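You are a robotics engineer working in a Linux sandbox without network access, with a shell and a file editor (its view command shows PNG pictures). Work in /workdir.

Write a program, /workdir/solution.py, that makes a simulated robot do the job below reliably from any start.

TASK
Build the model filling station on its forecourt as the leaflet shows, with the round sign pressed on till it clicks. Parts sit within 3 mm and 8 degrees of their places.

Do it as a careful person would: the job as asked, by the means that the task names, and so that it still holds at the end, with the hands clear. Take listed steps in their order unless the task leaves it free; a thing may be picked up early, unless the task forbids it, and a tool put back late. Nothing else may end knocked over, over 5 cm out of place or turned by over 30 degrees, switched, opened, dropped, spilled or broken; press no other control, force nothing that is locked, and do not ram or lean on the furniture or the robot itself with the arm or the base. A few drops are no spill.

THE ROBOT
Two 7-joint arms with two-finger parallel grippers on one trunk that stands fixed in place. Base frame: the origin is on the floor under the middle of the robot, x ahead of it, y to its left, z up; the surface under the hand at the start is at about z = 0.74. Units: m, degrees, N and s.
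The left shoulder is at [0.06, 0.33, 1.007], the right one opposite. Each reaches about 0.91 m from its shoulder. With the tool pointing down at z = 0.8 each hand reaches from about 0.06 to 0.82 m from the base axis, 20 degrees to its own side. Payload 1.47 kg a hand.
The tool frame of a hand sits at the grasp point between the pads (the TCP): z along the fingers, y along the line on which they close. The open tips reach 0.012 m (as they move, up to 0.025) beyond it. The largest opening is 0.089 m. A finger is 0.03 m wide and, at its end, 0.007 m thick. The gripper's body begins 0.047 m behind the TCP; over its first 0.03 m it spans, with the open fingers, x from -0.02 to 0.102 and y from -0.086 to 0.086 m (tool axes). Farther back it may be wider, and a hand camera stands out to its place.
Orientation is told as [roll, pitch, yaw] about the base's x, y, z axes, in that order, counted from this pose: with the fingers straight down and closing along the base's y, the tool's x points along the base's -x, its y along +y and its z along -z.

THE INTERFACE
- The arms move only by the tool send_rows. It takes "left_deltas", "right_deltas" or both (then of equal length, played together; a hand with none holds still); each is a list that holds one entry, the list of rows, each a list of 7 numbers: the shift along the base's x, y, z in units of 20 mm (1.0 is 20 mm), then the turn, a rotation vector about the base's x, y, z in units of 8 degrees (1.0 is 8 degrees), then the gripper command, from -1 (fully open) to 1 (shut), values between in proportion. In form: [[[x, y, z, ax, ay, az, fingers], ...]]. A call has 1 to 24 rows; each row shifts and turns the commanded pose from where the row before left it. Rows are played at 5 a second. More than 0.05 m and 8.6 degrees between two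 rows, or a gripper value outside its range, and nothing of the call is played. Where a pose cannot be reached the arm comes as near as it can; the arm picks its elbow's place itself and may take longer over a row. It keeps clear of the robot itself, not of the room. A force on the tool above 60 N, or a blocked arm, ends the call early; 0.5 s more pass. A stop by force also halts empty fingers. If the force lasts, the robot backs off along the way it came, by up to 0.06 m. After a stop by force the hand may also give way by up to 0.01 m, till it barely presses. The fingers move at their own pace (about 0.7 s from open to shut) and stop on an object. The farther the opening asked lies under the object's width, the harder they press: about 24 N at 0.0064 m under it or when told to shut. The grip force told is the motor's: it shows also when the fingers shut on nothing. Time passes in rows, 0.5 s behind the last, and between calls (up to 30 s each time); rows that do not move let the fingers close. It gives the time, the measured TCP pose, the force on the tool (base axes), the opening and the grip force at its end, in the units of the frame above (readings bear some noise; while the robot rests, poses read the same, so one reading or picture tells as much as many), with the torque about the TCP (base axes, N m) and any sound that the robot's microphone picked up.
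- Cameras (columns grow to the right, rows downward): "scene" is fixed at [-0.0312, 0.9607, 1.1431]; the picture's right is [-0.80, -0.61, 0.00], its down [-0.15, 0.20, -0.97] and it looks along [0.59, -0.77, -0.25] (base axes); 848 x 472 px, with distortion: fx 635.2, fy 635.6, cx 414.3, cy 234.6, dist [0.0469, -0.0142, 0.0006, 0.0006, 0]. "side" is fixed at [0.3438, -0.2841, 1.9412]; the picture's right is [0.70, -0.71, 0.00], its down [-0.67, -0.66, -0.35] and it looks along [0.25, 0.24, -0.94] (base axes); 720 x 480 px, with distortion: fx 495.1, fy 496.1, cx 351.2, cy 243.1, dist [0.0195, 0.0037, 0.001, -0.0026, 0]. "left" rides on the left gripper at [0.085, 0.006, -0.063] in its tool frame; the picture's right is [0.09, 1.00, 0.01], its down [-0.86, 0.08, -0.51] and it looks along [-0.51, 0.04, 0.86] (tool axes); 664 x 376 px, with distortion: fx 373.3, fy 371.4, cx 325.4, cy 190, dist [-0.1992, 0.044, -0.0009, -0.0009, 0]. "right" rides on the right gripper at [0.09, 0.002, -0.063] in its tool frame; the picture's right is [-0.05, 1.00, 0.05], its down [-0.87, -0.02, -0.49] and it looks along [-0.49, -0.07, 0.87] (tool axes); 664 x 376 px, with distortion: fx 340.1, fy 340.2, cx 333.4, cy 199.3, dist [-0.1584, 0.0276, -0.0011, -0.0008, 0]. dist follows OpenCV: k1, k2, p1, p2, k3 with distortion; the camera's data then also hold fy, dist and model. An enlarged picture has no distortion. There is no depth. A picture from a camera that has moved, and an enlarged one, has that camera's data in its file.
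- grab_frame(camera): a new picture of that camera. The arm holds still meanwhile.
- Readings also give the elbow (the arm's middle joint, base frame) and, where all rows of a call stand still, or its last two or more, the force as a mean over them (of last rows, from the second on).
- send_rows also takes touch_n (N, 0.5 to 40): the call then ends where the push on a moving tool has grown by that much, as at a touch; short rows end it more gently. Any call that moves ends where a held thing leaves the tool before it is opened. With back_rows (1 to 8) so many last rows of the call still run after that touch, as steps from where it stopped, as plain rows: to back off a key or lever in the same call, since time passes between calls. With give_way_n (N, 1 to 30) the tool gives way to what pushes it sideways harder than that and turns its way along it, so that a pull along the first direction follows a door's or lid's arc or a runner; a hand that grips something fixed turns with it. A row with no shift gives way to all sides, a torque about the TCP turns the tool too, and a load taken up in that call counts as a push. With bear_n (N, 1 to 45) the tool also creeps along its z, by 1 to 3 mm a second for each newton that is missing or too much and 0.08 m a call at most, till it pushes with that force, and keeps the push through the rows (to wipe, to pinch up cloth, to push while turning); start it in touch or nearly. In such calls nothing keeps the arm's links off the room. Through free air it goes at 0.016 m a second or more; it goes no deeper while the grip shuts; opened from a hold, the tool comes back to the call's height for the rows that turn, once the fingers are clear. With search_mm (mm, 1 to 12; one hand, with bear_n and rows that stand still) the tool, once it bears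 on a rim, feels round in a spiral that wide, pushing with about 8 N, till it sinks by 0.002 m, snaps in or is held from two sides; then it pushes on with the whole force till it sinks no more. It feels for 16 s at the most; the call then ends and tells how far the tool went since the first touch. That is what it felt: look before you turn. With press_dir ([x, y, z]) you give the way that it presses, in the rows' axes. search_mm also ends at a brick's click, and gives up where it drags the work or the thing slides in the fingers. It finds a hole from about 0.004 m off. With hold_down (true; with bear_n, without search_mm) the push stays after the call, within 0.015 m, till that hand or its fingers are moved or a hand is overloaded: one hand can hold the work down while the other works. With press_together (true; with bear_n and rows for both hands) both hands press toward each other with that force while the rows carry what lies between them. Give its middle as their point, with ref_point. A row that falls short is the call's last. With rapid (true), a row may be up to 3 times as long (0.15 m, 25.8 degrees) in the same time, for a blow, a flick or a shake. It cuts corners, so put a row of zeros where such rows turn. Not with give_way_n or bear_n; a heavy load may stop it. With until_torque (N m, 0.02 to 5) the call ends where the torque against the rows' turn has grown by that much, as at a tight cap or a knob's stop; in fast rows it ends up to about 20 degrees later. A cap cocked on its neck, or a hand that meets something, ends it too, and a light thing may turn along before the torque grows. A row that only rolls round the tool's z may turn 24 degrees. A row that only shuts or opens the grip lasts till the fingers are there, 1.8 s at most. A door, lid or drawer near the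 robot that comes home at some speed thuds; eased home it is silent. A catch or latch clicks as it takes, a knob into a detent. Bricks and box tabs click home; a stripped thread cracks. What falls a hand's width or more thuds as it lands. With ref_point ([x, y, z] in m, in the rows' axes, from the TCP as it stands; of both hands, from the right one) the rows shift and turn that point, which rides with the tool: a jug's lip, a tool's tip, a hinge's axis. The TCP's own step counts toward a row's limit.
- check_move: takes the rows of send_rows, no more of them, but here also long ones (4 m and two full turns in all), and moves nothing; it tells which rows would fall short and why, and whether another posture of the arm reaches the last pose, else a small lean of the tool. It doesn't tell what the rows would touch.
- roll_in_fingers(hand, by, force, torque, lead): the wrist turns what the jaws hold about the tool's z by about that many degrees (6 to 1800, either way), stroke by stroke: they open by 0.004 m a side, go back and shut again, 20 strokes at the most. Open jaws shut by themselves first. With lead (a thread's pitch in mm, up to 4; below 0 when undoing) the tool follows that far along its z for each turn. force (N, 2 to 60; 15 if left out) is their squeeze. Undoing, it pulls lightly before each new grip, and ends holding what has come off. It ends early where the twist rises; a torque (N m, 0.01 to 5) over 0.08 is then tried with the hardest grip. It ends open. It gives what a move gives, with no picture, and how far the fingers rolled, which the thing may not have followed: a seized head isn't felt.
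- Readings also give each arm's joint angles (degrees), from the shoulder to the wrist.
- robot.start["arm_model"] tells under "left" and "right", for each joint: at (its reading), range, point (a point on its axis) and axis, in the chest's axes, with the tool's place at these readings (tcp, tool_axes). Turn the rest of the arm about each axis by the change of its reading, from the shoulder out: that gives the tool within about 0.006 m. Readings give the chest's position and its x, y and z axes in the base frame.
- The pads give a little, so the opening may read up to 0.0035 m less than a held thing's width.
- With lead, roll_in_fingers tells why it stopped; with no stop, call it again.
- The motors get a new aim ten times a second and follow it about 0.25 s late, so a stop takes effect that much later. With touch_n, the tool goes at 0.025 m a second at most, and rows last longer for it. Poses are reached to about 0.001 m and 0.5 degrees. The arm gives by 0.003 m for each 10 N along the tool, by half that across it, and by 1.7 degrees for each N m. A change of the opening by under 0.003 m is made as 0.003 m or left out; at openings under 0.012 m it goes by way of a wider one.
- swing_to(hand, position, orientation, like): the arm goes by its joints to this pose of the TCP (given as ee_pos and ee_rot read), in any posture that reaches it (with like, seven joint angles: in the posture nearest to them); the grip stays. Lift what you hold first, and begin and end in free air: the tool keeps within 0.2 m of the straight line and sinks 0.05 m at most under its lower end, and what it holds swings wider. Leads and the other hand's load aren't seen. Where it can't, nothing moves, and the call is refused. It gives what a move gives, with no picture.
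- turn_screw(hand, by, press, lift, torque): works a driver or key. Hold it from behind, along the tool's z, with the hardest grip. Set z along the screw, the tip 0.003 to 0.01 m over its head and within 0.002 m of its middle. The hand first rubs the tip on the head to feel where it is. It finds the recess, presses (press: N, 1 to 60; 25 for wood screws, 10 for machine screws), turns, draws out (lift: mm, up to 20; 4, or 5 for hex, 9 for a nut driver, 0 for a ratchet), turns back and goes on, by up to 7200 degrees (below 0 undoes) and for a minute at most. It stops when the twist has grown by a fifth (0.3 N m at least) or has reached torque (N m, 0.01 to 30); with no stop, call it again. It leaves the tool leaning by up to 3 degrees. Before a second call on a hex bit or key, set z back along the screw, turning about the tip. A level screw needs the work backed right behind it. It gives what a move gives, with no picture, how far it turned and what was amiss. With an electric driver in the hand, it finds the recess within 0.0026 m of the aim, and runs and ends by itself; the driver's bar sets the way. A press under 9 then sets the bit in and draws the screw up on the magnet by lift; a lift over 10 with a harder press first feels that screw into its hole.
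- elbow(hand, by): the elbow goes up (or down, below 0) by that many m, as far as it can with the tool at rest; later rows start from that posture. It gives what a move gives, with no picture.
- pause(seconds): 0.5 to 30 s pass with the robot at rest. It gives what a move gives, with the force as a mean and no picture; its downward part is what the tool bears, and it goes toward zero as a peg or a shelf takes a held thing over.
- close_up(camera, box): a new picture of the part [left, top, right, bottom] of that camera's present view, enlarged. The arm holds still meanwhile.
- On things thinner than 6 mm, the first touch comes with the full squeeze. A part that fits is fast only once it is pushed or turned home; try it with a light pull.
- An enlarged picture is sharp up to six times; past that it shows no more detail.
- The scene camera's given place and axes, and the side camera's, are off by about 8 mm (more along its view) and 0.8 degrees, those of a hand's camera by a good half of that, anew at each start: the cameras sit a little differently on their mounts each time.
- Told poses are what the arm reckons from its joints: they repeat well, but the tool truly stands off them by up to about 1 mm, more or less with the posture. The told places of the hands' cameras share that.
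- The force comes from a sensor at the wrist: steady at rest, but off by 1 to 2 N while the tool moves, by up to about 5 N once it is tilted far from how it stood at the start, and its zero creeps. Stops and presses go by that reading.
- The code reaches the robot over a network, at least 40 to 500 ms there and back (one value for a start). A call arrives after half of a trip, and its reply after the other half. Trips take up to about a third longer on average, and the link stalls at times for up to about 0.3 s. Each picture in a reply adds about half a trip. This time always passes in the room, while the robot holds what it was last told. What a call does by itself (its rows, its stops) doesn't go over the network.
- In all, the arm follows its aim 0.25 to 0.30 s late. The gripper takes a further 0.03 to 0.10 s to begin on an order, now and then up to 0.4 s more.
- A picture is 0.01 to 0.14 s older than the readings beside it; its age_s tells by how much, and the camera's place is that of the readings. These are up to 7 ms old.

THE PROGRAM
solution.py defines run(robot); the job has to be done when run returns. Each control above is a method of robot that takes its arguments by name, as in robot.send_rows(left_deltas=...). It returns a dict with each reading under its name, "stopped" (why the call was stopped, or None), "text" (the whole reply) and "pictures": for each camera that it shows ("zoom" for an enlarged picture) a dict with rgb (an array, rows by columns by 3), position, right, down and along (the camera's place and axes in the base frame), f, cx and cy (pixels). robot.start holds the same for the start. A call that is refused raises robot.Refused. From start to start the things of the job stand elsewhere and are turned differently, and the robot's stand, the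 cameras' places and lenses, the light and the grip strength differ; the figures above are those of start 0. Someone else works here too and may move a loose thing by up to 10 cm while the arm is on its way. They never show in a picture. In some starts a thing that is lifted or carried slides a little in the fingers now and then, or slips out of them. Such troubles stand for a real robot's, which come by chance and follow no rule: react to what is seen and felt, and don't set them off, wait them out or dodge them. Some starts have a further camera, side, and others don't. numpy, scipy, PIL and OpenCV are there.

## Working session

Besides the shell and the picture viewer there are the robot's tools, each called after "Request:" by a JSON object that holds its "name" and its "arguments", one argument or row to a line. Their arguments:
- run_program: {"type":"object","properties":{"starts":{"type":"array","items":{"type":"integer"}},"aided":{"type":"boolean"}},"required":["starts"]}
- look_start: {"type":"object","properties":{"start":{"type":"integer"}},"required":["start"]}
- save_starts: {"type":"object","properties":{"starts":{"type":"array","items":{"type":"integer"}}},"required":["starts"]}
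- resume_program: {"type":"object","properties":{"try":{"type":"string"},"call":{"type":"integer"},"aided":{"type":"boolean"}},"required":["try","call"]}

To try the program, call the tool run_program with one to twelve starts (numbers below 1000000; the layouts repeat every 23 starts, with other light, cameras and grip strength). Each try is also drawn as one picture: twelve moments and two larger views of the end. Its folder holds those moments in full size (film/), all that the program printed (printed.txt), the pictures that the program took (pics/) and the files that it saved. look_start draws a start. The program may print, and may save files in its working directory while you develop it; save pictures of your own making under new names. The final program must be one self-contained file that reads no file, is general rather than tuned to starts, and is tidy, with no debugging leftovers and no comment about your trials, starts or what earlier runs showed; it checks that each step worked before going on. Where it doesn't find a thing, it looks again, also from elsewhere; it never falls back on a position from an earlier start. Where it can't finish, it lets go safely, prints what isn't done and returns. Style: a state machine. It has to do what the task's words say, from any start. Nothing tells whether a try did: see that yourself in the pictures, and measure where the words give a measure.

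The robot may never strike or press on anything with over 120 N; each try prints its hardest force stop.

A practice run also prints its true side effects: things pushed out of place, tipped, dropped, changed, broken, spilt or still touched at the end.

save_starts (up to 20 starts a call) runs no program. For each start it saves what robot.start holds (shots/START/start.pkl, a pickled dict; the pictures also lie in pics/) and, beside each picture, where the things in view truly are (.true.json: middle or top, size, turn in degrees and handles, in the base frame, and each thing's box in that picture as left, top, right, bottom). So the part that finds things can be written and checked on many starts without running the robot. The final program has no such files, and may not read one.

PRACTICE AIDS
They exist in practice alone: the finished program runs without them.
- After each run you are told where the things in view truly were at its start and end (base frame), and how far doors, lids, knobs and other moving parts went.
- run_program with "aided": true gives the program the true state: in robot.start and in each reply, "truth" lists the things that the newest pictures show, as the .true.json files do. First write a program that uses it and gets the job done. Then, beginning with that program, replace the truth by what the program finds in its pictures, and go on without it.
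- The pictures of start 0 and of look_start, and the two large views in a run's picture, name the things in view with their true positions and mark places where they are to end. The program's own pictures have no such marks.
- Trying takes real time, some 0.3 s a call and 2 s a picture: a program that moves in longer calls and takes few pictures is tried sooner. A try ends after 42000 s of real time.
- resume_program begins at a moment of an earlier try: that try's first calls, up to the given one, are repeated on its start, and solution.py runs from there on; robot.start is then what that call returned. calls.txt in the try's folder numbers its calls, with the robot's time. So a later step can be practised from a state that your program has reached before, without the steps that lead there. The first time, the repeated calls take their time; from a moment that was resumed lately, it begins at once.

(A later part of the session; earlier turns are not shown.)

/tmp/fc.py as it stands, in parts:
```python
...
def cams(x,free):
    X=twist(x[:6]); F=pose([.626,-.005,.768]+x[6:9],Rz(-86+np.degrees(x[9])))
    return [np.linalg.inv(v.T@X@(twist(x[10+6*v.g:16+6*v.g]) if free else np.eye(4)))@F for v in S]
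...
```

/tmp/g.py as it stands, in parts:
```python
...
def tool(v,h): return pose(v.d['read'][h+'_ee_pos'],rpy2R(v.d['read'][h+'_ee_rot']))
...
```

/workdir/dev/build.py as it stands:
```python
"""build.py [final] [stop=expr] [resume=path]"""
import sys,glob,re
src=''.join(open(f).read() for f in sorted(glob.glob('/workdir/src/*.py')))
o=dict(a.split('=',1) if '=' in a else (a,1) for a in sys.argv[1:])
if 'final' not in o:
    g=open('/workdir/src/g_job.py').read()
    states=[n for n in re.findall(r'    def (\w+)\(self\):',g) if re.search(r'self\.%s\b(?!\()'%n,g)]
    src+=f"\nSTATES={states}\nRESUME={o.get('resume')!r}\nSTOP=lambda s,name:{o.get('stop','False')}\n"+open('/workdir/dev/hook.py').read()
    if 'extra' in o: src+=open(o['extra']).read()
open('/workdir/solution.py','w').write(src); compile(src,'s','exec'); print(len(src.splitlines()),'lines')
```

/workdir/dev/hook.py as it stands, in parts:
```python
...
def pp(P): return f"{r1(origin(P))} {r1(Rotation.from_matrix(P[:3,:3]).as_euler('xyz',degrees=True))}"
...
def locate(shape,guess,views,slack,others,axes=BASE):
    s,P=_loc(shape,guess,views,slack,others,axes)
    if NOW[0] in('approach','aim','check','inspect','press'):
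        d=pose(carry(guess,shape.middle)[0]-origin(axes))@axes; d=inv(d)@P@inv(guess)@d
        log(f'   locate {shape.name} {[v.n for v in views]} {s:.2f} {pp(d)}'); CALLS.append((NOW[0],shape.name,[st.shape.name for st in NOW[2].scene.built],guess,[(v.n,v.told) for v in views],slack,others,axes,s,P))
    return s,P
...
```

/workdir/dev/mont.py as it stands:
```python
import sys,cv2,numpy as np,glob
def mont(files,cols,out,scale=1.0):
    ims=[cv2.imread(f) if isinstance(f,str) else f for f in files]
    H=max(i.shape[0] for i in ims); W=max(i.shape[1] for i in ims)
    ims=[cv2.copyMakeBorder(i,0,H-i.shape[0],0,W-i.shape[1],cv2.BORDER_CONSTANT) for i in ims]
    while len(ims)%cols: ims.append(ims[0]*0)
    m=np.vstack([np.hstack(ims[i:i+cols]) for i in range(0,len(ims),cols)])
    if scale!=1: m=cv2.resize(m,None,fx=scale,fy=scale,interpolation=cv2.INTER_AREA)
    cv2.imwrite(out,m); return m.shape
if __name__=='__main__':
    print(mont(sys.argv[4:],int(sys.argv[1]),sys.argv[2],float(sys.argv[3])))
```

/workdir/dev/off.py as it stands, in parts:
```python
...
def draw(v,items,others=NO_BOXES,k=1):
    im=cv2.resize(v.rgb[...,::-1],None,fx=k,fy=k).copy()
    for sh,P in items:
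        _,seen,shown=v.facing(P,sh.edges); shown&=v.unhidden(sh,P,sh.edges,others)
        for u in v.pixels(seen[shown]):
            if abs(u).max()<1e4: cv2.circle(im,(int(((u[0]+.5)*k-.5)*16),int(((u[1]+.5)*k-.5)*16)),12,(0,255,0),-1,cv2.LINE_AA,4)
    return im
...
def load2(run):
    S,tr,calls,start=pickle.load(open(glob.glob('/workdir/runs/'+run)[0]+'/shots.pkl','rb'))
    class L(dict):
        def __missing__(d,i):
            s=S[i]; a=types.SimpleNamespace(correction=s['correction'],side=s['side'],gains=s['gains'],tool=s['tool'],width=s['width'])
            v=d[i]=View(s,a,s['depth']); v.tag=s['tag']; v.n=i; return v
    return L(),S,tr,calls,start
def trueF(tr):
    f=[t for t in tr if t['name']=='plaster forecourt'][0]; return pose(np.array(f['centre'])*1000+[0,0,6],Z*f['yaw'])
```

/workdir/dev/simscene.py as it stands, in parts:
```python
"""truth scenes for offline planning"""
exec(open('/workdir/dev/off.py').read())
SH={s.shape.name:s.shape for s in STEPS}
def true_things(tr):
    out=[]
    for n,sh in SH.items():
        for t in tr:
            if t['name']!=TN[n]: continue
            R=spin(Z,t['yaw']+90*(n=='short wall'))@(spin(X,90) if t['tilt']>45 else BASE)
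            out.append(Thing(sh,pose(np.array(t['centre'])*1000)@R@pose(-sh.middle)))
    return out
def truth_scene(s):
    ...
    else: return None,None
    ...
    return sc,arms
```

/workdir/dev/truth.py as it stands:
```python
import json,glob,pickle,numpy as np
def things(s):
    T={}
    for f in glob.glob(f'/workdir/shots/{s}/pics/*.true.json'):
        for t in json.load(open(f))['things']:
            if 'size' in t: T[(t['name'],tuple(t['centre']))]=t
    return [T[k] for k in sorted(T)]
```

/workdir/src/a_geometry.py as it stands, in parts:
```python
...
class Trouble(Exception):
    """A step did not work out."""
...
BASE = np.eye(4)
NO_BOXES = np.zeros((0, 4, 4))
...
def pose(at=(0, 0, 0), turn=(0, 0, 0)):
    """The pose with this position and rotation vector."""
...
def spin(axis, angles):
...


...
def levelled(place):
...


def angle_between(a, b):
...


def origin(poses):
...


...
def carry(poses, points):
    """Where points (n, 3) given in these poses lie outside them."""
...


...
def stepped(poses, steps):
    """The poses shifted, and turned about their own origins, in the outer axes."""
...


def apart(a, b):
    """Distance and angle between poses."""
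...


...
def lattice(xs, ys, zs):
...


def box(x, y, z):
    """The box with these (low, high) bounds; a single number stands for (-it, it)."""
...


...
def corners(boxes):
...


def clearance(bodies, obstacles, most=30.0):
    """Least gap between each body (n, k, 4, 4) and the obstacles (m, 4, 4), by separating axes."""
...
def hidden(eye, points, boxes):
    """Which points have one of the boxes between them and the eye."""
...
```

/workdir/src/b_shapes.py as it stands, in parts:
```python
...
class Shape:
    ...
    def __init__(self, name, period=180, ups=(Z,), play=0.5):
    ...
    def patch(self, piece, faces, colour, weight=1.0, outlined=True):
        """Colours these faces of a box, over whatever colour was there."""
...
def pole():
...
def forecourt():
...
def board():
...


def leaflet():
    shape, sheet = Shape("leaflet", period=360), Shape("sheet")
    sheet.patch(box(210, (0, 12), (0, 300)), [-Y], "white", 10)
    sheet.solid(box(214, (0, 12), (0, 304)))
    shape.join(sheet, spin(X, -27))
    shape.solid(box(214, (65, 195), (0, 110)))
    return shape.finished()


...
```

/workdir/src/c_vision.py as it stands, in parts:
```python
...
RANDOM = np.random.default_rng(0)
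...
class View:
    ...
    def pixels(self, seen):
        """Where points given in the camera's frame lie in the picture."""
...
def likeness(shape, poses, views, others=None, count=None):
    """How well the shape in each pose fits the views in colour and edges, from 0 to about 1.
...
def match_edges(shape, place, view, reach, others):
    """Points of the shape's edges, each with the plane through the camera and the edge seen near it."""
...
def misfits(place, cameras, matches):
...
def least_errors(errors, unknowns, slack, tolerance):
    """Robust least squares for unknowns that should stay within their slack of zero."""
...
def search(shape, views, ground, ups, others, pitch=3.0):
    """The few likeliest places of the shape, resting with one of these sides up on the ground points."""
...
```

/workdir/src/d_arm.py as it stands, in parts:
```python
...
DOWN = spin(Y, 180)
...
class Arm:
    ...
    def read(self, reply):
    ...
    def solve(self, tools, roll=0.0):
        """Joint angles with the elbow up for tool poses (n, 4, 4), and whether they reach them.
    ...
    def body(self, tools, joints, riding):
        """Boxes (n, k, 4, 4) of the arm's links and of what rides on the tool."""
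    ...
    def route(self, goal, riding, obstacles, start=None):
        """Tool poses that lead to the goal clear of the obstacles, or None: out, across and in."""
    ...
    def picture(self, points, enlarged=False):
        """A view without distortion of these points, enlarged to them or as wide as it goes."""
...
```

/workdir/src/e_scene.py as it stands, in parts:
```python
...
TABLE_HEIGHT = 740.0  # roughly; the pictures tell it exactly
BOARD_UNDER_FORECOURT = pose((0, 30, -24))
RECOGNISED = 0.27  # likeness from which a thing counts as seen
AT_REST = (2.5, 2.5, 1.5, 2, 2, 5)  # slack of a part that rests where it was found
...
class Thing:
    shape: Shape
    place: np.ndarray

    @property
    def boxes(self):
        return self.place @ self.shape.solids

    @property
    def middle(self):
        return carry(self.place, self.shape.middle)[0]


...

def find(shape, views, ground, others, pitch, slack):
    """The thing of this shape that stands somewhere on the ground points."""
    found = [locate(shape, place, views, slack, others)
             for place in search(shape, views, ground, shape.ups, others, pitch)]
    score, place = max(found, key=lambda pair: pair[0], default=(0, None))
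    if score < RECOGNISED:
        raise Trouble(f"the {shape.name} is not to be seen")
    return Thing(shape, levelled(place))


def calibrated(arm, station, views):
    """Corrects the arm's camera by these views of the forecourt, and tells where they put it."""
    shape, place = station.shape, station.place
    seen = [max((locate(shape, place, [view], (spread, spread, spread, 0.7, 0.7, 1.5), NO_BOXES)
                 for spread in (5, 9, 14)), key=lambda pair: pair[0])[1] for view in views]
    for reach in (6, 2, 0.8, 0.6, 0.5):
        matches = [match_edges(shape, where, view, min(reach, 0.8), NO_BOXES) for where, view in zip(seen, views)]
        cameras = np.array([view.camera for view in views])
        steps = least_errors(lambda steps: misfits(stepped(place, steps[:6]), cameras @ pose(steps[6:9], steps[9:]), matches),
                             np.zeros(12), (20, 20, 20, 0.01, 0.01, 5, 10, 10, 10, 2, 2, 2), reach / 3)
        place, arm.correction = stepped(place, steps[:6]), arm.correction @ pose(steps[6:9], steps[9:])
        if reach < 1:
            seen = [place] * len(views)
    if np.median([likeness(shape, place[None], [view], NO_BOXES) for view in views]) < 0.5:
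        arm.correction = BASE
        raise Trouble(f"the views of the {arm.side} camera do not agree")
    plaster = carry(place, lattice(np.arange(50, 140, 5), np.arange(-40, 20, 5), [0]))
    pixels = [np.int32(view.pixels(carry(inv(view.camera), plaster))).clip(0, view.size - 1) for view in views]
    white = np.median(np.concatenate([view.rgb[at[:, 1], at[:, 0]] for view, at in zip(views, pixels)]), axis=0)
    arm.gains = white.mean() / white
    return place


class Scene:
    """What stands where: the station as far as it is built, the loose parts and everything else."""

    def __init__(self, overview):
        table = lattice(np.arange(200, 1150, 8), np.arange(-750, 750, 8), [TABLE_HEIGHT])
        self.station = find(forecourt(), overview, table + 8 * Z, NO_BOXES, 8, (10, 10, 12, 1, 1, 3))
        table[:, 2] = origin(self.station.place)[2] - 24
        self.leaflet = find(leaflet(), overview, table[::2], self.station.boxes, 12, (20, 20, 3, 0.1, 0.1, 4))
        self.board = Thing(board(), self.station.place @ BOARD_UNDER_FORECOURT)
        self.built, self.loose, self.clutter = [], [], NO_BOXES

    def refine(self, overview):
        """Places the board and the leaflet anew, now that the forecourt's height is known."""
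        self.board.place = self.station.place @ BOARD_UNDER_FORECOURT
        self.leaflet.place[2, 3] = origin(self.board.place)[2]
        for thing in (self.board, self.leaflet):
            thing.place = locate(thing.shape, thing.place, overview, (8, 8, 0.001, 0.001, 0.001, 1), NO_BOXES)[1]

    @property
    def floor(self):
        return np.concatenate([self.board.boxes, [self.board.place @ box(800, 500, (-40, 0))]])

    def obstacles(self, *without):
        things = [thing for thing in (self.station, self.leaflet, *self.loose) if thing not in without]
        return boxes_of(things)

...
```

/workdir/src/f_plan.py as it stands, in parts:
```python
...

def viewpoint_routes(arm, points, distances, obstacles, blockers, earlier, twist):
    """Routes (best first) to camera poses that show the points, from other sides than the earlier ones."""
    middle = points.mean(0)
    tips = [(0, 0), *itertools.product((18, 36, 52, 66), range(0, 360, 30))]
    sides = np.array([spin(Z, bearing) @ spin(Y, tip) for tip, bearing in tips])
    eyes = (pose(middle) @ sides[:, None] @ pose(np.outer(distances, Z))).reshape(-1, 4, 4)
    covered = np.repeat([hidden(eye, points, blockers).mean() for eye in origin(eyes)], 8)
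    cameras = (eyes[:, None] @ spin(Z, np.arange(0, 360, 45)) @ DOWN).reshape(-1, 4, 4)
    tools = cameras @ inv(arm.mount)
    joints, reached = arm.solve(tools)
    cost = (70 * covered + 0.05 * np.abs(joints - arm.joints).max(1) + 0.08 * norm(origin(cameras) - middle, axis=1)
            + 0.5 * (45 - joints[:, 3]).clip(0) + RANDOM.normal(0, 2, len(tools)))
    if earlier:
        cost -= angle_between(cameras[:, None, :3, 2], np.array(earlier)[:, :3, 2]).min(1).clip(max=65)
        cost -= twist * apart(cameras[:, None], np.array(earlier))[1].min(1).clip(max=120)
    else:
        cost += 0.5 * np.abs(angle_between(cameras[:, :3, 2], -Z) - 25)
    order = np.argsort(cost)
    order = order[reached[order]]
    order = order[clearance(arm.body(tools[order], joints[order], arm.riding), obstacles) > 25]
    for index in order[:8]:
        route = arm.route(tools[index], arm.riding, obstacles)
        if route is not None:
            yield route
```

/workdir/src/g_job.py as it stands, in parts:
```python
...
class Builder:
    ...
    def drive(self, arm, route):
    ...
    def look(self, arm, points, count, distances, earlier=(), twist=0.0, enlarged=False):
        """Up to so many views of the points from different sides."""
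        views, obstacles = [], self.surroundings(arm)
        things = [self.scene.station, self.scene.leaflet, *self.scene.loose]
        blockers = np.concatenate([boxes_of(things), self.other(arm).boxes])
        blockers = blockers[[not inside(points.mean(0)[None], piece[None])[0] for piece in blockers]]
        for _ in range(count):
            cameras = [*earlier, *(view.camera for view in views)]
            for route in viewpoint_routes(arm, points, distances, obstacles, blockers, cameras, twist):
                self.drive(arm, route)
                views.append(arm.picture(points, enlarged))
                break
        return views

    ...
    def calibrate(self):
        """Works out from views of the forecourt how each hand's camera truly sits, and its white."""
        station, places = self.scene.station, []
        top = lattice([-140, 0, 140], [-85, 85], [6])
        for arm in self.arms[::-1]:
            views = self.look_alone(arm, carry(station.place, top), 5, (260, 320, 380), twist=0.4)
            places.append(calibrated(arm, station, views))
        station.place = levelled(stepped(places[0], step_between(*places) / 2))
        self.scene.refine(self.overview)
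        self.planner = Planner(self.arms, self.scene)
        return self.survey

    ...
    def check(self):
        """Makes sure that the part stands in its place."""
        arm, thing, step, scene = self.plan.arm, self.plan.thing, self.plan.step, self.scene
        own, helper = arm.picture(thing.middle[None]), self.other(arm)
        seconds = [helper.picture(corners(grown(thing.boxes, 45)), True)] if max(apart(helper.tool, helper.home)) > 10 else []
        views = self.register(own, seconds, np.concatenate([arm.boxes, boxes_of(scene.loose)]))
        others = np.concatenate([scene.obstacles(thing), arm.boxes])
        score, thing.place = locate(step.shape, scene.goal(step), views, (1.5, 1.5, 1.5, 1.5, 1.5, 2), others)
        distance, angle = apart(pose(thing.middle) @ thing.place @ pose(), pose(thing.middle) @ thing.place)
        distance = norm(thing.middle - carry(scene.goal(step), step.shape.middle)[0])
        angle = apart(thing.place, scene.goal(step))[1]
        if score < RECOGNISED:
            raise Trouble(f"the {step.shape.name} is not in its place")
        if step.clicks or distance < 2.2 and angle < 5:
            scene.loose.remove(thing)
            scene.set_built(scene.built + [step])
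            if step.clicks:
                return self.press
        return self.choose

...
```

View /workdir/tmp/m.png

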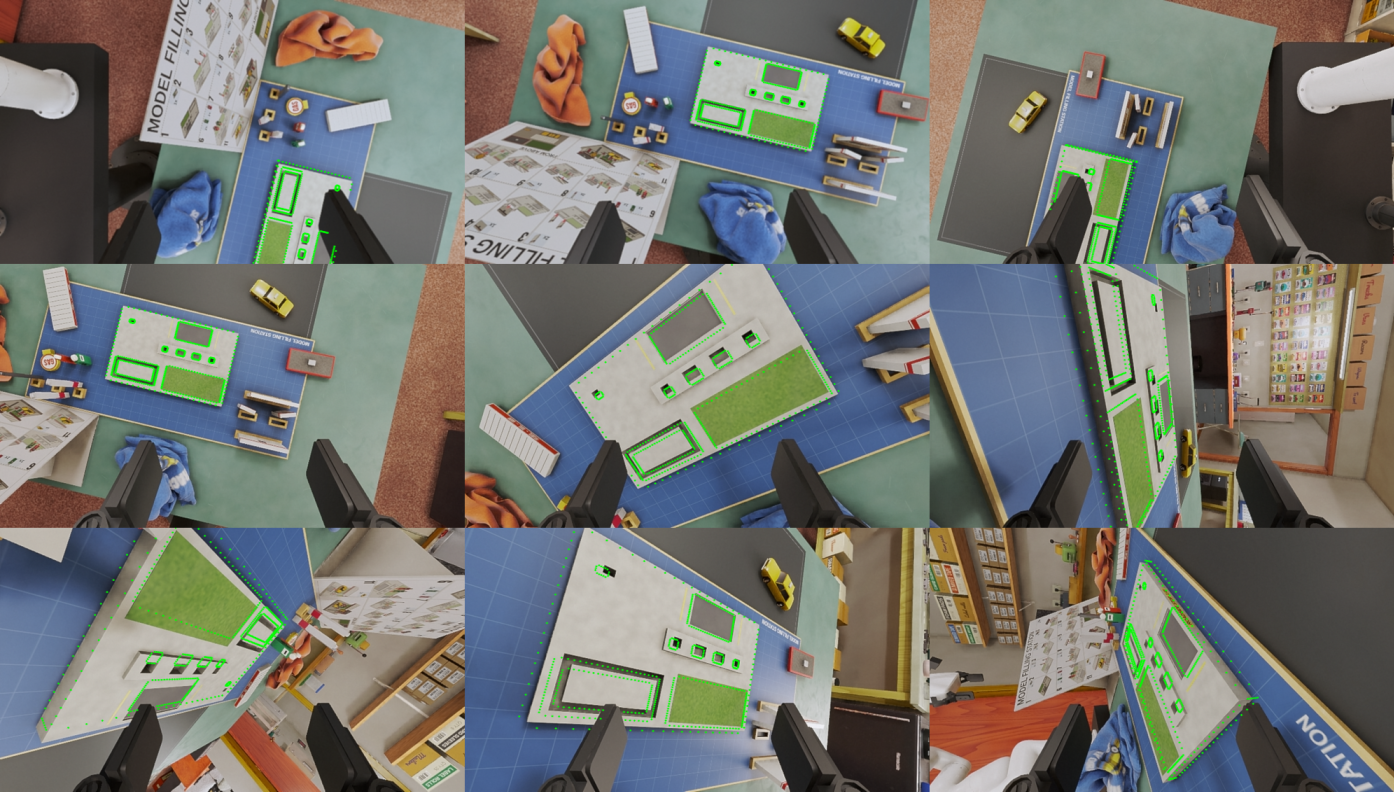

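```bash
cd /workdir; python3 - <<'E'
p='src/e_scene.py'; s=open(p).read()
s=s.replace("""        self.built, self.loose, self.clutter = [], [], NO_BOXES
""","""        self.built, self.loose = [], []
        self.clutter = self.crowded
""")
s=s.replace("""    def obstacles(self, *without):""","""    @property
    def crowded(self):
        \"\"\"The layer over the table in which there may be things that were not seen.\"\"\"
        return self.board.place @ box(900, 700, (0, 130))[None]

    def obstacles(self, *without):""")
open(p,'w').write(s)
p='src/f_plan.py'; s=open(p).read()
a=s.index("def viewpoint_routes")
s=s[:a]+'''def viewpoint_route(arm, points, distances, obstacles, keep_out, blockers, earlier, twist):
    """A route to a camera pose that shows the points from another side than the earlier ones, or None."""
    middle = points.mean(0)
    tips = [(0, 0), *itertools.product((18, 36, 50, 60), range(0, 360, 30))]
    sides = np.array([spin(Z, bearing) @ spin(Y, tip) for tip, bearing in tips])
    eyes = (pose(middle) @ sides[:, None] @ pose(np.outer(distances, Z))).reshape(-1, 4, 4)
    covered = np.repeat([hidden(eye, points, blockers).mean() for eye in origin(eyes)], 8)
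    cameras = (eyes[:, None] @ spin(Z, np.arange(0, 360, 45)) @ DOWN).reshape(-1, 4, 4)
    cost = 70 * covered + 0.08 * norm(origin(cameras) - middle, axis=1) + RANDOM.normal(0, 2, len(cameras))
    if earlier:
        cost -= angle_between(cameras[:, None, :3, 2], np.array(earlier)[:, :3, 2]).min(1).clip(max=65)
        cost -= twist * apart(cameras[:, None], np.array(earlier))[1].min(1).clip(max=120)
    else:
        cost += 0.5 * np.abs(angle_between(cameras[:, :3, 2], -Z) - 25)
    tools = cameras @ inv(arm.mount)
    upright = (angle_between(tools[:, :3, 2], -Z) < 70) & (clearance(tools[:, None] @ arm.riding, keep_out, 21.0) > 20)
    tools, cost = tools[upright], cost[upright]
    joints, reached = arm.solve(tools)
    order = np.argsort(cost + 0.1 * np.abs(joints - arm.joints).max(1) + 0.5 * (45 - joints[:, 3]).clip(0))
    order = order[reached[order]][:100]
    order = order[clearance(arm.body(tools[order], joints[order], arm.riding), obstacles) > 25]
    routes = (arm.route(tool, arm.riding, obstacles) for tool in tools[order[:8]])
    return next((route for route in routes if route is not None), None)
'''
open(p,'w').write(s)
p='src/g_job.py'; s=open(p).read()
s=s.replace("""            for route in viewpoint_routes(arm, points, distances, obstacles, blockers, cameras, twist):
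                self.drive(arm, route)
                views.append(arm.picture(points, enlarged))
                break
""","""            route = viewpoint_route(arm, points, distances, obstacles, self.scene.crowded, blockers, cameras, twist)
            if route is not None:
                self.drive(arm, route)
                views.append(arm.picture(points, enlarged))
""")
s=s.replace("""        distance, angle = apart(pose(thing.middle) @ thing.place @ pose(), pose(thing.middle) @ thing.place)
""","")
open(p,'w').write(s)
E
cat > tmp/v1.py <<'E'
exec(open('/workdir/dev/simscene.py').read())
sc,arms=truth_scene(0); sc.clutter=sc.crowded
for a in arms: a.tool=a.home; a.joints=a.solve(a.home[None])[0][0]
a=arms[1]; obs=np.concatenate([sc.obstacles(),sc.clutter,sc.floor,arms[0].boxes]); cams=[]
pts=carry(sc.station.place,lattice([-140,0,140],[-85,85],[6]))
import cProfile,pstats
pr=cProfile.Profile(); pr.enable()
for i in range(5):
    t=time.time(); r=viewpoint_route(a,pts,(260,320,380),obs,sc.crowded,NO_BOXES,cams,.4); a.tool=r[-1]; a.joints=a.solve(r[-1:])[0][0]; cams.append(a.tool@a.mount)
    print(round(time.time()-t,2),len(r),pp(a.tool),a.joints.round(0),angle_between(cams[-1][:3,2],-Z).round(),corners(a.boxes)[:,2].min().round())
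pr.disable(); pstats.Stats(pr).sort_stats('cumtime').print_stats(12)
E
python3 tmp/v1.py | cut -c1-160
```

```text
0.12 28 [626.3 -49.4 932.7] [-170.5  -16.5   12.9] [ 25.  21.   0. 102.   9.  40.   4.] 18.0 909.0
0.12 31 [483.6  84.9 922. ] [179.   30.8 153.4] [ 54.  22.   0. 101. -37.  57. -79.] 60.0 903.0
0.13 45 [ 619.4 -173.3  922. ] [179.   30.8 -86.6] [ 5. 24.  0. 97. 35. 64. 74.] 60.0 903.0
0.11 26 [ 466.6 -151.9  956.2] [122.9 -15.9 145. ] [  7. -16.   0. 150.  85.  46. 166.] 50.0 904.0
0.11 40 [521.1  23.9 969. ] [-168.5  -41.7  -51. ] [ 52.  19.   0. 101. -48.  66. 121.] 18.0 926.0
         341696 function calls (341631 primitive calls) in 0.591 seconds

   Ordered by: cumulative time
   List reduced from 254 to 12 due to restriction <12>

   ncalls  tottime  percall  cumtime  percall filename:lineno(function)
        5    0.008    0.002    0.576    0.115 <string>:1252(viewpoint_route)
       55    0.041    0.001    0.296    0.005 <string>:770(solve)
        5    0.000    0.000    0.221    0.044 {built-in method builtins.next}
       10    0.000    0.000    0.221    0.022 <string>:1274(<genexpr>)
       10    0.000    0.000    0.221    0.022 <string>:1273(<genexpr>)
        5    0.000    0.000    0.218    0.044 <string>:881(route)
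      116    0.001    0.000    0.161    0.001 <string>:894(ways_out)
      121    0.031    0.000    0.158    0.001 <string>:125(clearance)
      106    0.001    0.000    0.125    0.001 <string>:888(free)
      763    0.036    0.000    0.119    0.000 <string>:762(chain)
      525    0.006    0.000    0.102    0.000 <string>:77(step_between)
     2266    0.042    0.000    0.085    0.000 <string>:31(pose)
```

```bash
cd /workdir; python3 dev/build.py "stop=name=='choose' or s.setbacks>1"
```

```text
1746 lines
```

Request:
{"name": "run_program", "arguments": {
  "starts": [0,4],
  "aided": true
}}

```text
start 0: the program ran to its end; ended at 242 s after 81 calls; force stops 0; side effects: none; picture: runs/022_start0/film.png
truly, at the start (base frame, m): shop front middle [0.762, 0.267, 0.786], turned 94.0 degrees; long shop wall middle [0.657, 0.26, 0.786], turned -86.0 degrees; short shop wall middle [0.706, 0.304, 0.786], turned -176.0 degrees; short shop wall middle [0.726, 0.23, 0.786], turned -177.0 degrees; shop roof middle [0.545, 0.312, 0.757], turned 87.0 degrees; red fuel pump middle [0.668, -0.205, 0.777], turned 118.0 degrees; green fuel pump middle [0.674, -0.259, 0.777], turned -28.0 degrees; canopy column middle [0.786, -0.204, 0.798], turned 90.0 degrees; canopy column middle [0.781, -0.237, 0.798], turned 16.0 degrees; station canopy middle [0.605, -0.296, 0.754], turned 138.0 degrees; sign pole middle [0.81, -0.296, 0.798], turned 96.0 degrees; model taxi middle [0.406, 0.304, 0.756], turned -155.0 degrees; round sign middle [0.622, -0.224, 0.754], turned -103.0 degrees; plaster forecourt middle [0.626, -0.005, 0.758], turned -86.0 degrees; blue project board middle [0.656, -0.003, 0.75], turned -86.0 degrees
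truly, at the end (base frame, m): shop front middle [0.762, 0.267, 0.786], turned 94.0 degrees; long shop wall middle [0.657, 0.26, 0.786], turned -86.0 degrees; short shop wall middle [0.706, 0.304, 0.786], turned -176.0 degrees; short shop wall middle [0.726, 0.23, 0.786], turned -177.0 degrees; shop roof middle [0.545, 0.312, 0.757], turned 87.0 degrees; red fuel pump middle [0.668, -0.205, 0.777], turned 118.0 degrees; green fuel pump middle [0.674, -0.259, 0.777], turned -28.0 degrees; canopy column middle [0.786, -0.204, 0.798], turned 90.0 degrees; canopy column middle [0.781, -0.237, 0.798], turned 16.0 degrees; station canopy middle [0.605, -0.296, 0.754], turned 138.0 degrees; sign pole middle [0.81, -0.296, 0.798], turned 96.0 degrees; model taxi middle [0.406, 0.304, 0.756], turned -155.0 degrees; round sign middle [0.622, -0.224, 0.754], turned -103.0 degrees; plaster forecourt middle [0.626, -0.005, 0.758], turned -86.0 degrees; model filling station leaflet middle [0.938, -0.349, 0.872], turned -86.0 degrees; blue project board middle [0.656, -0.003, 0.75], turned -86.0 degrees
Not done: short wall, short wall, long wall, shop front, roof, red pump, green pump, column, column, canopy, pole, sign, taxi, click of the sign
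robot 241 s real 247 s calls 81 pics 26

start 4: the program ran to its end; ended at 155 s after 55 calls; force stops 0; side effects: none; picture: runs/022_start4/film.png
truly, at the start (base frame, m): shop front middle [0.588, -0.257, 0.779], turned -103.0 degrees; long shop wall middle [0.486, -0.233, 0.779], turned -103.0 degrees; short shop wall middle [0.554, -0.286, 0.779], turned 5.0 degrees; short shop wall middle [0.566, -0.197, 0.779], turned -24.0 degrees; shop roof middle [0.681, -0.367, 0.751], turned 79.0 degrees; red fuel pump middle [0.686, 0.245, 0.771], turned -105.0 degrees; green fuel pump middle [0.684, 0.206, 0.771], turned -163.0 degrees; canopy column middle [0.624, 0.227, 0.792], turned -14.0 degrees; canopy column middle [0.596, 0.26, 0.792], turned -166.0 degrees; station canopy middle [0.843, 0.276, 0.747], turned 11.0 degrees; sign pole middle [0.642, 0.327, 0.791], turned -101.0 degrees; model taxi middle [0.849, -0.268, 0.75], turned 53.0 degrees; round sign middle [0.685, 0.3, 0.748], turned -80.0 degrees; club t-shirt middle [0.4, 0.021, 0.77], its own corners (two of the hem, then the upper outer ends) [[0.424, 0.099, 0.735], [0.423, 0.017, 0.735], [0.301, 0.025, 0.736], [0.479, 0.064, 0.738]], the middle of its top edge [0.328, -0.058, 0.735], 17% lying open; model filling station leaflet middle [0.501, 0.407, 0.866], turned 77.0 degrees
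truly, at the end (base frame, m): shop front middle [0.588, -0.257, 0.779], turned -103.0 degrees; long shop wall middle [0.486, -0.233, 0.779], turned -103.0 degrees; short shop wall middle [0.554, -0.286, 0.779], turned 5.0 degrees; short shop wall middle [0.566, -0.197, 0.779], turned -24.0 degrees; shop roof middle [0.681, -0.367, 0.751], turned 79.0 degrees; red fuel pump middle [0.686, 0.245, 0.771], turned -105.0 degrees; green fuel pump middle [0.684, 0.206, 0.771], turned -163.0 degrees; canopy column middle [0.624, 0.227, 0.792], turned -14.0 degrees; canopy column middle [0.596, 0.26, 0.792], turned -166.0 degrees; station canopy middle [0.843, 0.276, 0.747], turned 11.0 degrees; sign pole middle [0.642, 0.327, 0.791], turned -101.0 degrees; model taxi middle [0.849, -0.268, 0.75], turned 53.0 degrees; round sign middle [0.685, 0.3, 0.748], turned -80.0 degrees; blue project board middle [0.667, -0.007, 0.743], turned 77.0 degrees; plaster forecourt middle [0.696, -0.014, 0.751], turned 77.0 degrees; club t-shirt middle [0.4, 0.021, 0.77], its own corners (two of the hem, then the upper outer ends) [[0.424, 0.099, 0.735], [0.423, 0.017, 0.735], [0.301, 0.025, 0.736], [0.479, 0.064, 0.738]], the middle of its top edge [0.328, -0.058, 0.735], 17% lying open
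calibrate: the views of the right camera do not agree
calibrate: the views of the right camera do not agree
Not done: short wall, short wall, long wall, shop front, roof, red pump, green pump, column, column, canopy, pole, sign, taxi, click of the sign
robot 154 s real 134 s calls 55 pics 18
```

```bash
cd /workdir; cat > tmp/c1.py <<'E'
exec(open('/workdir/dev/off.py').read())
V,S,tr,calls,start=load2('022_start4')
ov=[V[i] for i in range(4)]
sc=Scene(ov); print('scene',pp(sc.station.place),pp(trueF(tr)))
for ids in (range(4,9),range(13,18)):
    vs=[V[i] for i in ids]
    arm=vs[0].arm; arm.side='right'; arm.correction=BASE
    for v in vs: v.arm=arm
    shape,place=sc.station.shape,sc.station.place
    seen=[locate(shape,place,[v],(9,9,9,.7,.7,1.5),NO_BOXES) for v in vs]
    for (a,b),i in zip(seen,ids): print(round(a,2),pp(b),S[i]['joints'].round(),pp(inv(S[i]['tool'])@V[i].told),S[i].get('age_s'))
    seen=[b for a,b in seen]
    for reach in (6, 2, 0.8, 0.6, 0.5):
        matches = [match_edges(shape, where, view, min(reach, 0.8), NO_BOXES) for where, view in zip(seen, vs)]
        cameras = np.array([view.camera for view in vs])
        steps = least_errors(lambda steps: misfits(stepped(place, steps[:6]), cameras @ pose(steps[6:9], steps[9:]), matches),
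                             np.zeros(12), (20, 20, 20, 0.01, 0.01, 5, 10, 10, 10, 2, 2, 2), reach / 3)
        place, arm.correction = stepped(place, steps[:6]), arm.correction @ pose(steps[6:9], steps[9:])
        print(reach,pp(place),pp(arm.correction),[len(m[0]) for m in matches],[round(np.median(abs(misfits(place,[v.camera],[m]))),2) for v,m in zip(vs,matches)],[round(likeness(shape, place[None], [view], NO_BOXES)[0],2) for view in vs])
        if reach < 1: seen = [place] * len(vs)
E
python3 tmp/c1.py | sed 's/np.float64//g'; grep -v "send_rows\|picture" runs/022_start0/log.txt | cut -c1-200
```

```text
scene [692.6  -7.1 751.2] [ 0.   0.  76.9] [696. -14. 757.] [ 0.  0. 77.]
0.95 [692.3 -14.1 749.7] [ 0.4  0.3 76.6] [ 29.  32.   2.  89. -16.  38.  -9.] [ 91.5  -2.8 -65.2] [-31.3  -2.5  92.8] 0.032
0.94 [701.1  -5.9 754.8] [-0.1 -0.8 76.5] [ 17.  38. -10.  72.  26.  72.  87.] [ 91.4  -2.1 -65. ] [-31.5  -2.6  92.8] 0.044
0.75 [696.  -18.1 759.8] [ 0.2  0.2 76.5] [ 37.  32.  15.  89. -42.  59. -82.] [ 91.   -2.3 -65.2] [-31.4  -2.4  92.9] 0.053
0.87 [698.5 -15.3 748.8] [-0.2  0.6 76.5] [ -26.   19.   41.  115.   53.   38. -161.] [ 91.6  -2.6 -65. ] [-31.3  -2.5  92.8] 0.048
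0.95 [694.9  -6.8 751.6] [ 0.6 -0.5 76.9] [ 34.  29. -10.  94.  -1.  37.  43.] [ 91.2  -2.2 -65.1] [-31.3  -2.7  92.8] 0.03
6 [696.7 -13.3 757.5] [-0.  -0.  76.8] [ 2.3  1.3 -7.5] [ 0.7  0.4 -0. ] [485, 524, 449, 484, 467] [(0.14), (0.16), (0.21), (0.13), (0.16)] [(0.95), (0.94), (0.84), (0.87), (0.99)]
2 [697.1 -13.6 757.7] [ 0. -0. 76.] [  7.3  -1.3 -14.1] [0.6 0.3 0.6] [198, 181, 236, 317, 231] [(0.34), (0.77), (1.21), (0.65), (0.55)] [(0.48), (0.45), (0.46), (0.6), (0.49)]
0.8 [696.7 -13.5 757.9] [ 0. -0. 76.] [ 10.8  -0.2 -20.5] [1.  0.3 1. ] [236, 238, 242, 235, 153] [(0.82), (1.1), (1.07), (0.83), (0.92)] [(0.32), (0.27), (0.28), (0.42), (0.33)]
0.6 [696.7 -13.6 758.5] [ 0.  -0.  75.8] [ 10.8  -0.1 -21. ] [1.  0.3 1.1] [237, 247, 239, 258, 148] [(0.68), (0.99), (0.84), (0.37), (0.74)] [(0.32), (0.27), (0.27), (0.42), (0.33)]
0.5 [696.7 -13.7 759. ] [-0.  -0.  75.8] [ 10.5   0.  -21.2] [1.  0.4 1. ] [244, 250, 240, 276, 149] [(0.6), (0.95), (0.75), (0.44), (0.74)] [(0.33), (0.26), (0.27), (0.43), (0.33)]
0.99 [690.1 -11.9 751.3] [ 0.6  0.3 76.8] [  8.  45.  17.  68.   5.  56. -27.] [ 91.2  -2.6 -64.9] [-31.3  -2.6  92.8] 0.035
0.84 [701.2 -21.3 756. ] [-0.6  0.3 76.5] [ 33.  33.  20.  89. -45.  60. -81.] [ 91.4  -2.5 -65.1] [-31.4  -2.4  92.8] 0.021
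0.93 [701.2  -5.5 756.1] [-0.1 -0.7 76.5] [ 7. 37. -4. 79. 33. 68. 77.] [ 91.3  -2.6 -65. ] [-31.4  -2.5  92.8] 0.031
0.88 [702.1  -6.8 754.5] [-0.  -0.7 77.2] [ 60.  12. -21. 120. -59.  38. 154.] [ 91.5  -2.2 -65.4] [-31.4  -2.6  92.9] 0.024
0.9 [696.9 -10.1 748.4] [ 0.3 -0.4 76.8] [ 55.  36. -10.  81. -46.  63.  78.] [ 91.4  -2.4 -65.2] [-31.3  -2.6  92.9] 0.023
6 [696.8 -13.2 757.4] [-0. -0. 77.] [ 1.8  0.9 -7.5] [ 0.6  0.5 -0.2] [478, 518, 524, 504, 480] [(0.17), (0.12), (0.16), (0.19), (0.24)] [(0.99), (0.84), (0.93), (0.9), (0.9)]
2 [696.5 -13.5 757. ] [-0.  -0.  77.1] [  3.6   0.3 -15.1] [ 0.9  0.9 -0.7] [203, 248, 217, 244, 268] [(0.37), (0.86), (1.64), (0.91), (0.48)] [(0.51), (0.55), (0.58), (0.49), (0.54)]
0.8 [696.7 -13.4 757.3] [-0.  -0.  76.8] [  4.3   0.5 -22. ] [ 1.3  1.4 -0.6] [256, 285, 316, 261, 228] [(0.39), (1.03), (0.92), (1.37), (1.0)] [(0.31), (0.38), (0.34), (0.3), (0.38)]
0.6 [696.8 -13.5 757.4] [-0.  -0.  76.8] [  3.6   0.9 -22.1] [ 1.3  1.5 -0.6] [253, 316, 315, 235, 223] [(0.46), (0.97), (0.77), (0.77), (0.95)] [(0.33), (0.38), (0.34), (0.29), (0.38)]
0.5 [696.8 -13.6 757.5] [-0.  -0.  76.8] [  3.2   1.4 -22.2] [ 1.4  1.6 -0.6] [259, 307, 312, 236, 225] [(0.47), (0.89), (0.75), (0.76), (1.01)] [(0.33), (0.35), (0.34), (0.29), (0.39)]
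== unfold call 0 real 0
   #3 t8.3 swing_to l 0  F [0.2, 0.6, -0.4] w 88.9  
   #4 t10.8 swing_to r 0  F [0.1, 0.2, -0.1] w 88.9  
   #5 t13.2 swing_to r 0  F [0.1, 0.1, -0.2] w 88.9  
== orient call 5 real 9
== calibrate call 14 real 37
   #16 t53.4 elbow r 0  F [0.1, -0.3, -0.2] w 88.9  ['right hand out of reach, approached as far as the arm can: row 1']
   elbow (64, 39) (50, 32) [0.1, 0.0]
   #25 t78.2 elbow r 0  F [-0.1, -0.1, 0.0] w 88.9  ['right hand out of reach, approached as far as the arm can: row 1']
   elbow (66, 47) (50, 38) [0.2, 0.0]
   #31 t96.7 elbow r 0  F [-0.3, 0.2, 0.0] w 88.9  ['right hand out of reach, approached as far as the arm can: row 1']
   elbow (135, 27) (65, 15) [0.2, 0.1]
   #42 t130.9 elbow l 0  F [-0.3, 0.3, 0.0] w 88.9  ['left hand out of reach, approached as far as the arm can: row 1']
   elbow (88, 48) (42, 26) [0.6, 0.0]
   cal ['[-1.8, 2.1, -0.6] [0.1, 0.2, 0.0]', '[4.1, 2.9, 1.2] [0.3, -0.2, 0.2]'] [626.3, -4.8, 763.7] [0.0, 0.0, -85.9] leaflet [99.7, -131.6, -24.0] [0.0, -0.0, 179.9] board [4.9, 25.3, -24.0] [0.0, 
== survey call 46 real 117
   #58 t177.8 elbow l 0  F [-0.2, 0.0, -0.3] w 88.9  ['left hand out of reach, approached as far as the arm can: row 1']
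   elbow (59, -28) (18, -9) [0.3, 0.2]
   #66 t202.8 elbow l 0  F [0.0, 0.1, -0.2] w 88.9  ['left hand out of reach, approached as far as the arm can: row 1']
   elbow (75, -16) (34, -8) [0.3, 0.0]
   #73 t223.1 elbow r 0  F [0.2, 0.0, 0.4] w 88.9  ['right hand out of reach, approached as far as the arm can: row 1']
   elbow (57, 36) (22, 15) [0.2, 0.1]
   adopt canopy 0.85 [605.2, -295.3, 746.9] [0.4, 0.2, 137.9]
   adopt long wall 0.67 [657.4, 260.0, 747.6] [-0.1, -0.0, 93.9]
   adopt shop front 0.59 [762.3, 267.6, 747.9] [-0.4, -0.0, 94.2]
   adopt roof 0.72 [545.3, 311.8, 747.9] [0.0, -0.4, 87.0]
   adopt taxi 0.89 [406.3, 303.7, 740.4] [-0.2, 0.2, -154.9]
   adopt column 0.42 [786.4, -203.8, 748.5] [0.0, -0.2, 0.1]
   adopt column 0.45 [781.7, -237.2, 748.6] [-0.0, -0.0, 14.9]
   adopt short wall 0.69 [726.2, 229.6, 747.7] [-0.2, 0.0, 93.5]
   adopt short wall 0.65 [706.4, 303.6, 747.7] [-0.3, 0.1, 94.3]
   adopt red pump 0.70 [669.1, -204.9, 747.6] [-0.5, -0.0, 116.6]
   adopt green pump 0.55 [674.7, -258.6, 747.9] [-0.1, 0.2, 150.3]
   adopt sign 0.52 [647.6, -230.1, 755.1] [93.3, -0.8, -104.7]
   adopt pole 0.48 [537.2, -365.2, 754.2] [-158.5, -88.8, -17.6]
== choose call 81 real 247
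```

```bash
cd /workdir; python3 - <<'E'
p='src/e_scene.py'; s=open(p).read()
a=s.index("    for reach in (6, 2, 0.8, 0.6, 0.5):"); b=s.index("    if np.median([likeness")
s=s[:a]+'''    for tolerance in (2, 0.4, 0.2):
        matches = [match_edges(shape, where, view, 0.8, NO_BOXES) for where, view in zip(seen, views)]
        cameras = np.array([view.camera for view in views])

        def errors(steps):
            return misfits(stepped(place, steps[:6]), cameras @ pose(steps[6:9], steps[9:]), matches)

        steps = least_errors(errors, np.zeros(12), (20, 20, 20, 0.01, 0.01, 5, 10, 10, 10, 2, 2, 2), tolerance)
        place, arm.correction = stepped(place, steps[:6]), arm.correction @ pose(steps[6:9], steps[9:])
        seen = [place] * len(views)
'''+s[b:]
open(p,'w').write(s)
E
cat > tmp/l1.py <<'E'
exec(open('/workdir/dev/off.py').read())
ims=[]
for run in ('022_start0','022_start4'):
    V,S,tr,calls,start=load2(run)
    ov=[V[i] for i in range(4)]
    sc=Scene(ov); F=sc.station.place
    table = lattice(np.arange(200, 1150, 8), np.arange(-750, 750, 8), [origin(F)[2]-24])
    sh=leaflet()
    for P in search(sh,ov,table[::2],sh.ups,sc.station.boxes,12)+[F@pose((366,188,-24))]:
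        s,Q=locate(sh,P,ov,(20,20,3,.1,.1,4),sc.station.boxes); print(round(likeness(sh,P[None],ov)[0],2),round(s,2),pp(inv(F)@Q))
    ims+=[draw(v,[(sh,Q)]) for v in ov]
mont(ims,4,'tmp/m.png',0.6)
E
python3 tmp/l1.py
```

```text
0.44 0.56 [ 138.2 -129.4  -17.8] [  -0.     0.  -179.3]
0.37 0.39 [-281.9 -127.3  -18.3] [ -0.   -0.  179.1]
0.36 0.49 [ 174.4 -129.9  -19.7] [   0.1   -0.  -180. ]
0.33 0.42 [296.1 287.  -18.5] [  -0.1    0.  -152.9]
0.32 0.29 [377.2 278.6 -18.1] [  -0.1    0.  -157.1]
0.31 0.27 [-403.2  249.9  -21.9] [  0.1   0.  162.7]
0.49 0.53 [363.8 189.2 -21.4] [-0.  -0.   0.3]
0.7 0.84 [358.1 189.2 -15.7] [-0.   0.1 -0.6]
0.54 0.57 [410.5   0.6 -18.4] [-0.   0.  94.5]
0.46 0.57 [329.6 425.2 -18.4] [  -0.    -0.  -165.5]
0.45 0.59 [326.1 454.9 -18.5] [   0.     0.  -165.4]
0.44 0.45 [347.2 335.6 -18.6] [  -0.1   -0.  -179.1]
0.44 0.51 [322.  188.4 -18.3] [-0.1 -0.  -0.1]
0.61 0.74 [357.7 188.5 -22.8] [-0.   0.1 -0.6]
```

View /workdir/tmp/m.png

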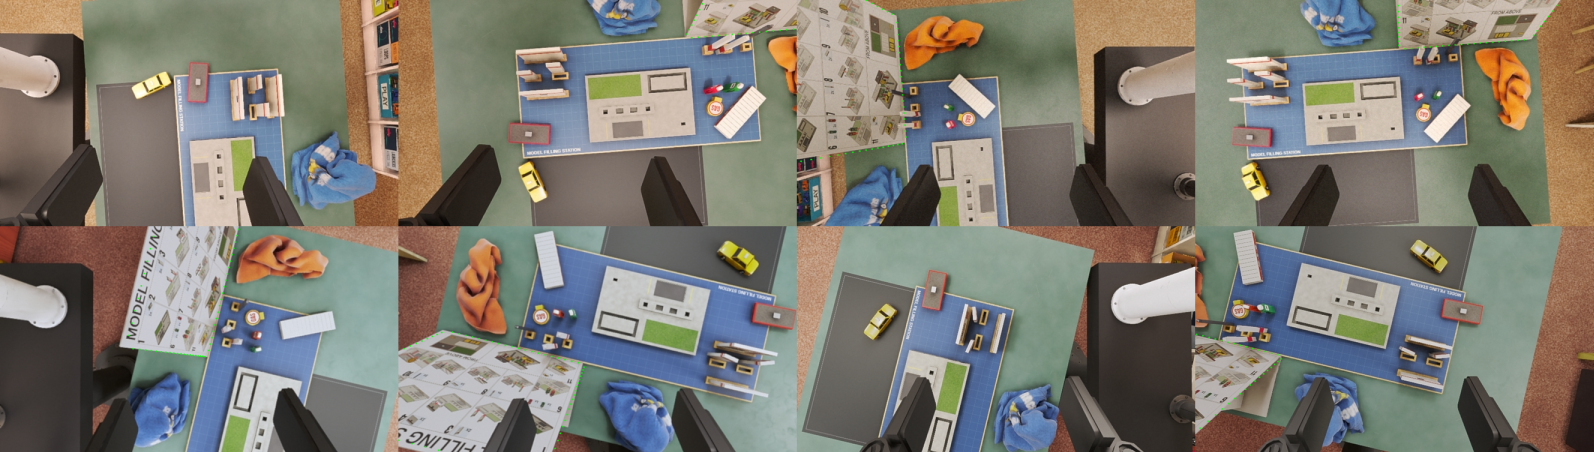

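```bash
cd /workdir; python3 - <<'E'
p='src/e_scene.py'; s=open(p).read()
a=s.index("def find("); b=s.index("def calibrated")
s=s[:a]+'''def find(shape, views, guesses, slack):
    """The level thing of this shape near one of the guesses."""
    found = [locate(shape, place, views, slack, NO_BOXES) for place in guesses]
    score, place = max(found, key=lambda pair: pair[0], default=(0, None))
    if score < RECOGNISED:
        raise Trouble(f"the {shape.name} is not to be seen")
    return Thing(shape, levelled(place))


'''+s[b:]
a=s.index("    def __init__(self, overview):"); b=s.index("    @property\n    def floor")
s=s[:a]+'''    def __init__(self, overview):
        shape = forecourt()
        table = lattice(np.arange(200, 1150, 8), np.arange(-750, 750, 8), [TABLE_HEIGHT + 8])
        self.station = find(shape, overview, search(shape, overview, table, [Z], NO_BOXES, 8), (10, 10, 12, 1, 1, 3))
        self.built, self.loose = [], []
        self.set_around(overview)

    def set_around(self, overview):
        """Places the board under the forecourt, and the leaflet somewhere behind the board."""
        level = (8, 8, 0.001, 0.001, 0.001, 1)
        self.board = find(board(), overview, [self.station.place @ BOARD_UNDER_FORECOURT], level)
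        behind = pose(lattice(np.arange(-500, 500, 12), np.arange(130, 260, 12), [0]))
        places = (self.board.place @ behind[:, None] @ spin(Z, [-10, 0, 10])).reshape(-1, 4, 4)
        shape = leaflet()
        self.leaflet = find(shape, overview, places[np.argsort(-likeness(shape, places, overview))[:5]], level)
        self.clutter = self.crowded

'''+s[b:]
open(p,'w').write(s)
p='src/b_shapes.py'; s=open(p).read()
s=s.replace('''sheet.patch(box(210, (0, 12), (0, 300)), [-Y], "white", 10)''','''sheet.patch(box(210, (0, 12), (0, 300)), [-Y], "white", 10)''')
open(p,'w').write(s)
p='src/g_job.py'; s=open(p).read()
s=s.replace("self.scene.refine(self.overview)","self.scene.set_around(self.overview)")
open(p,'w').write(s)
E
cat > tmp/l1.py <<'E'
exec(open('/workdir/dev/off.py').read())
for run in ('022_start0','022_start4','021_start0'):
    V,S,tr,calls,start=load2(run)
    ov=[V[i] for i in range(4)]
    t=time.time(); sc=Scene(ov); F=sc.station.place
    print(pp(F),pp(inv(F)@sc.board.place),pp(inv(F)@sc.leaflet.place),[round(likeness(t.shape,t.place[None],ov,NO_BOXES)[0],2) for t in (sc.board,sc.leaflet)],time.time()-t)
    if run=='021_start0': break
    vs=[V[i] for i in range(4,9)]; arm=vs[0].arm; arm.side='right'; arm.correction=BASE
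    for v in vs: v.arm=arm
    print(pp(calibrated(arm,sc.station,vs)),pp(arm.correction),arm.gains)
V,S,tr,calls,start=load2('022_start0')
t=[t for t in tr if t['name']=='sign pole'][0]; sh=pole(); P=pose(np.array(t['centre'])*1000,Z*t['yaw'])@pose(-sh.middle)
vs=[V[i] for i,s in enumerate(S) if s['tag']=='survey']; ims=[]
print(locate(sh,P,vs,AT_REST,NO_BOXES)[0])
for v in vs:
    u=v.pixels(carry(inv(v.camera)@P,sh.middle))[0]
    if (u>0).all() and (u<v.size).all() and carry(inv(v.camera)@P,sh.middle)[0,2]>0:
        print(v.n,round(likeness(sh,P[None],[v],NO_BOXES)[0],2))
        ims.append(cv2.resize(cv2.getRectSubPix(v.rgb[...,::-1],(130,130),tuple(u)),None,fx=2,fy=2))
mont(ims,5,'tmp/m.png',1)
E
python3 tmp/l1.py | sed 's/np.float64//g'
```

```text
Traceback (most recent call last):
  File "/workdir/tmp/l1.py", line 5, in <module>
    t=time.time(); sc=Scene(ov); F=sc.station.place
                      ~~~~~^^^^
  File "<string>", line 1000, in __init__
  File "<string>", line 1005, in set_around
  File "<string>", line 963, in find
Trouble: the board is not to be seen
```

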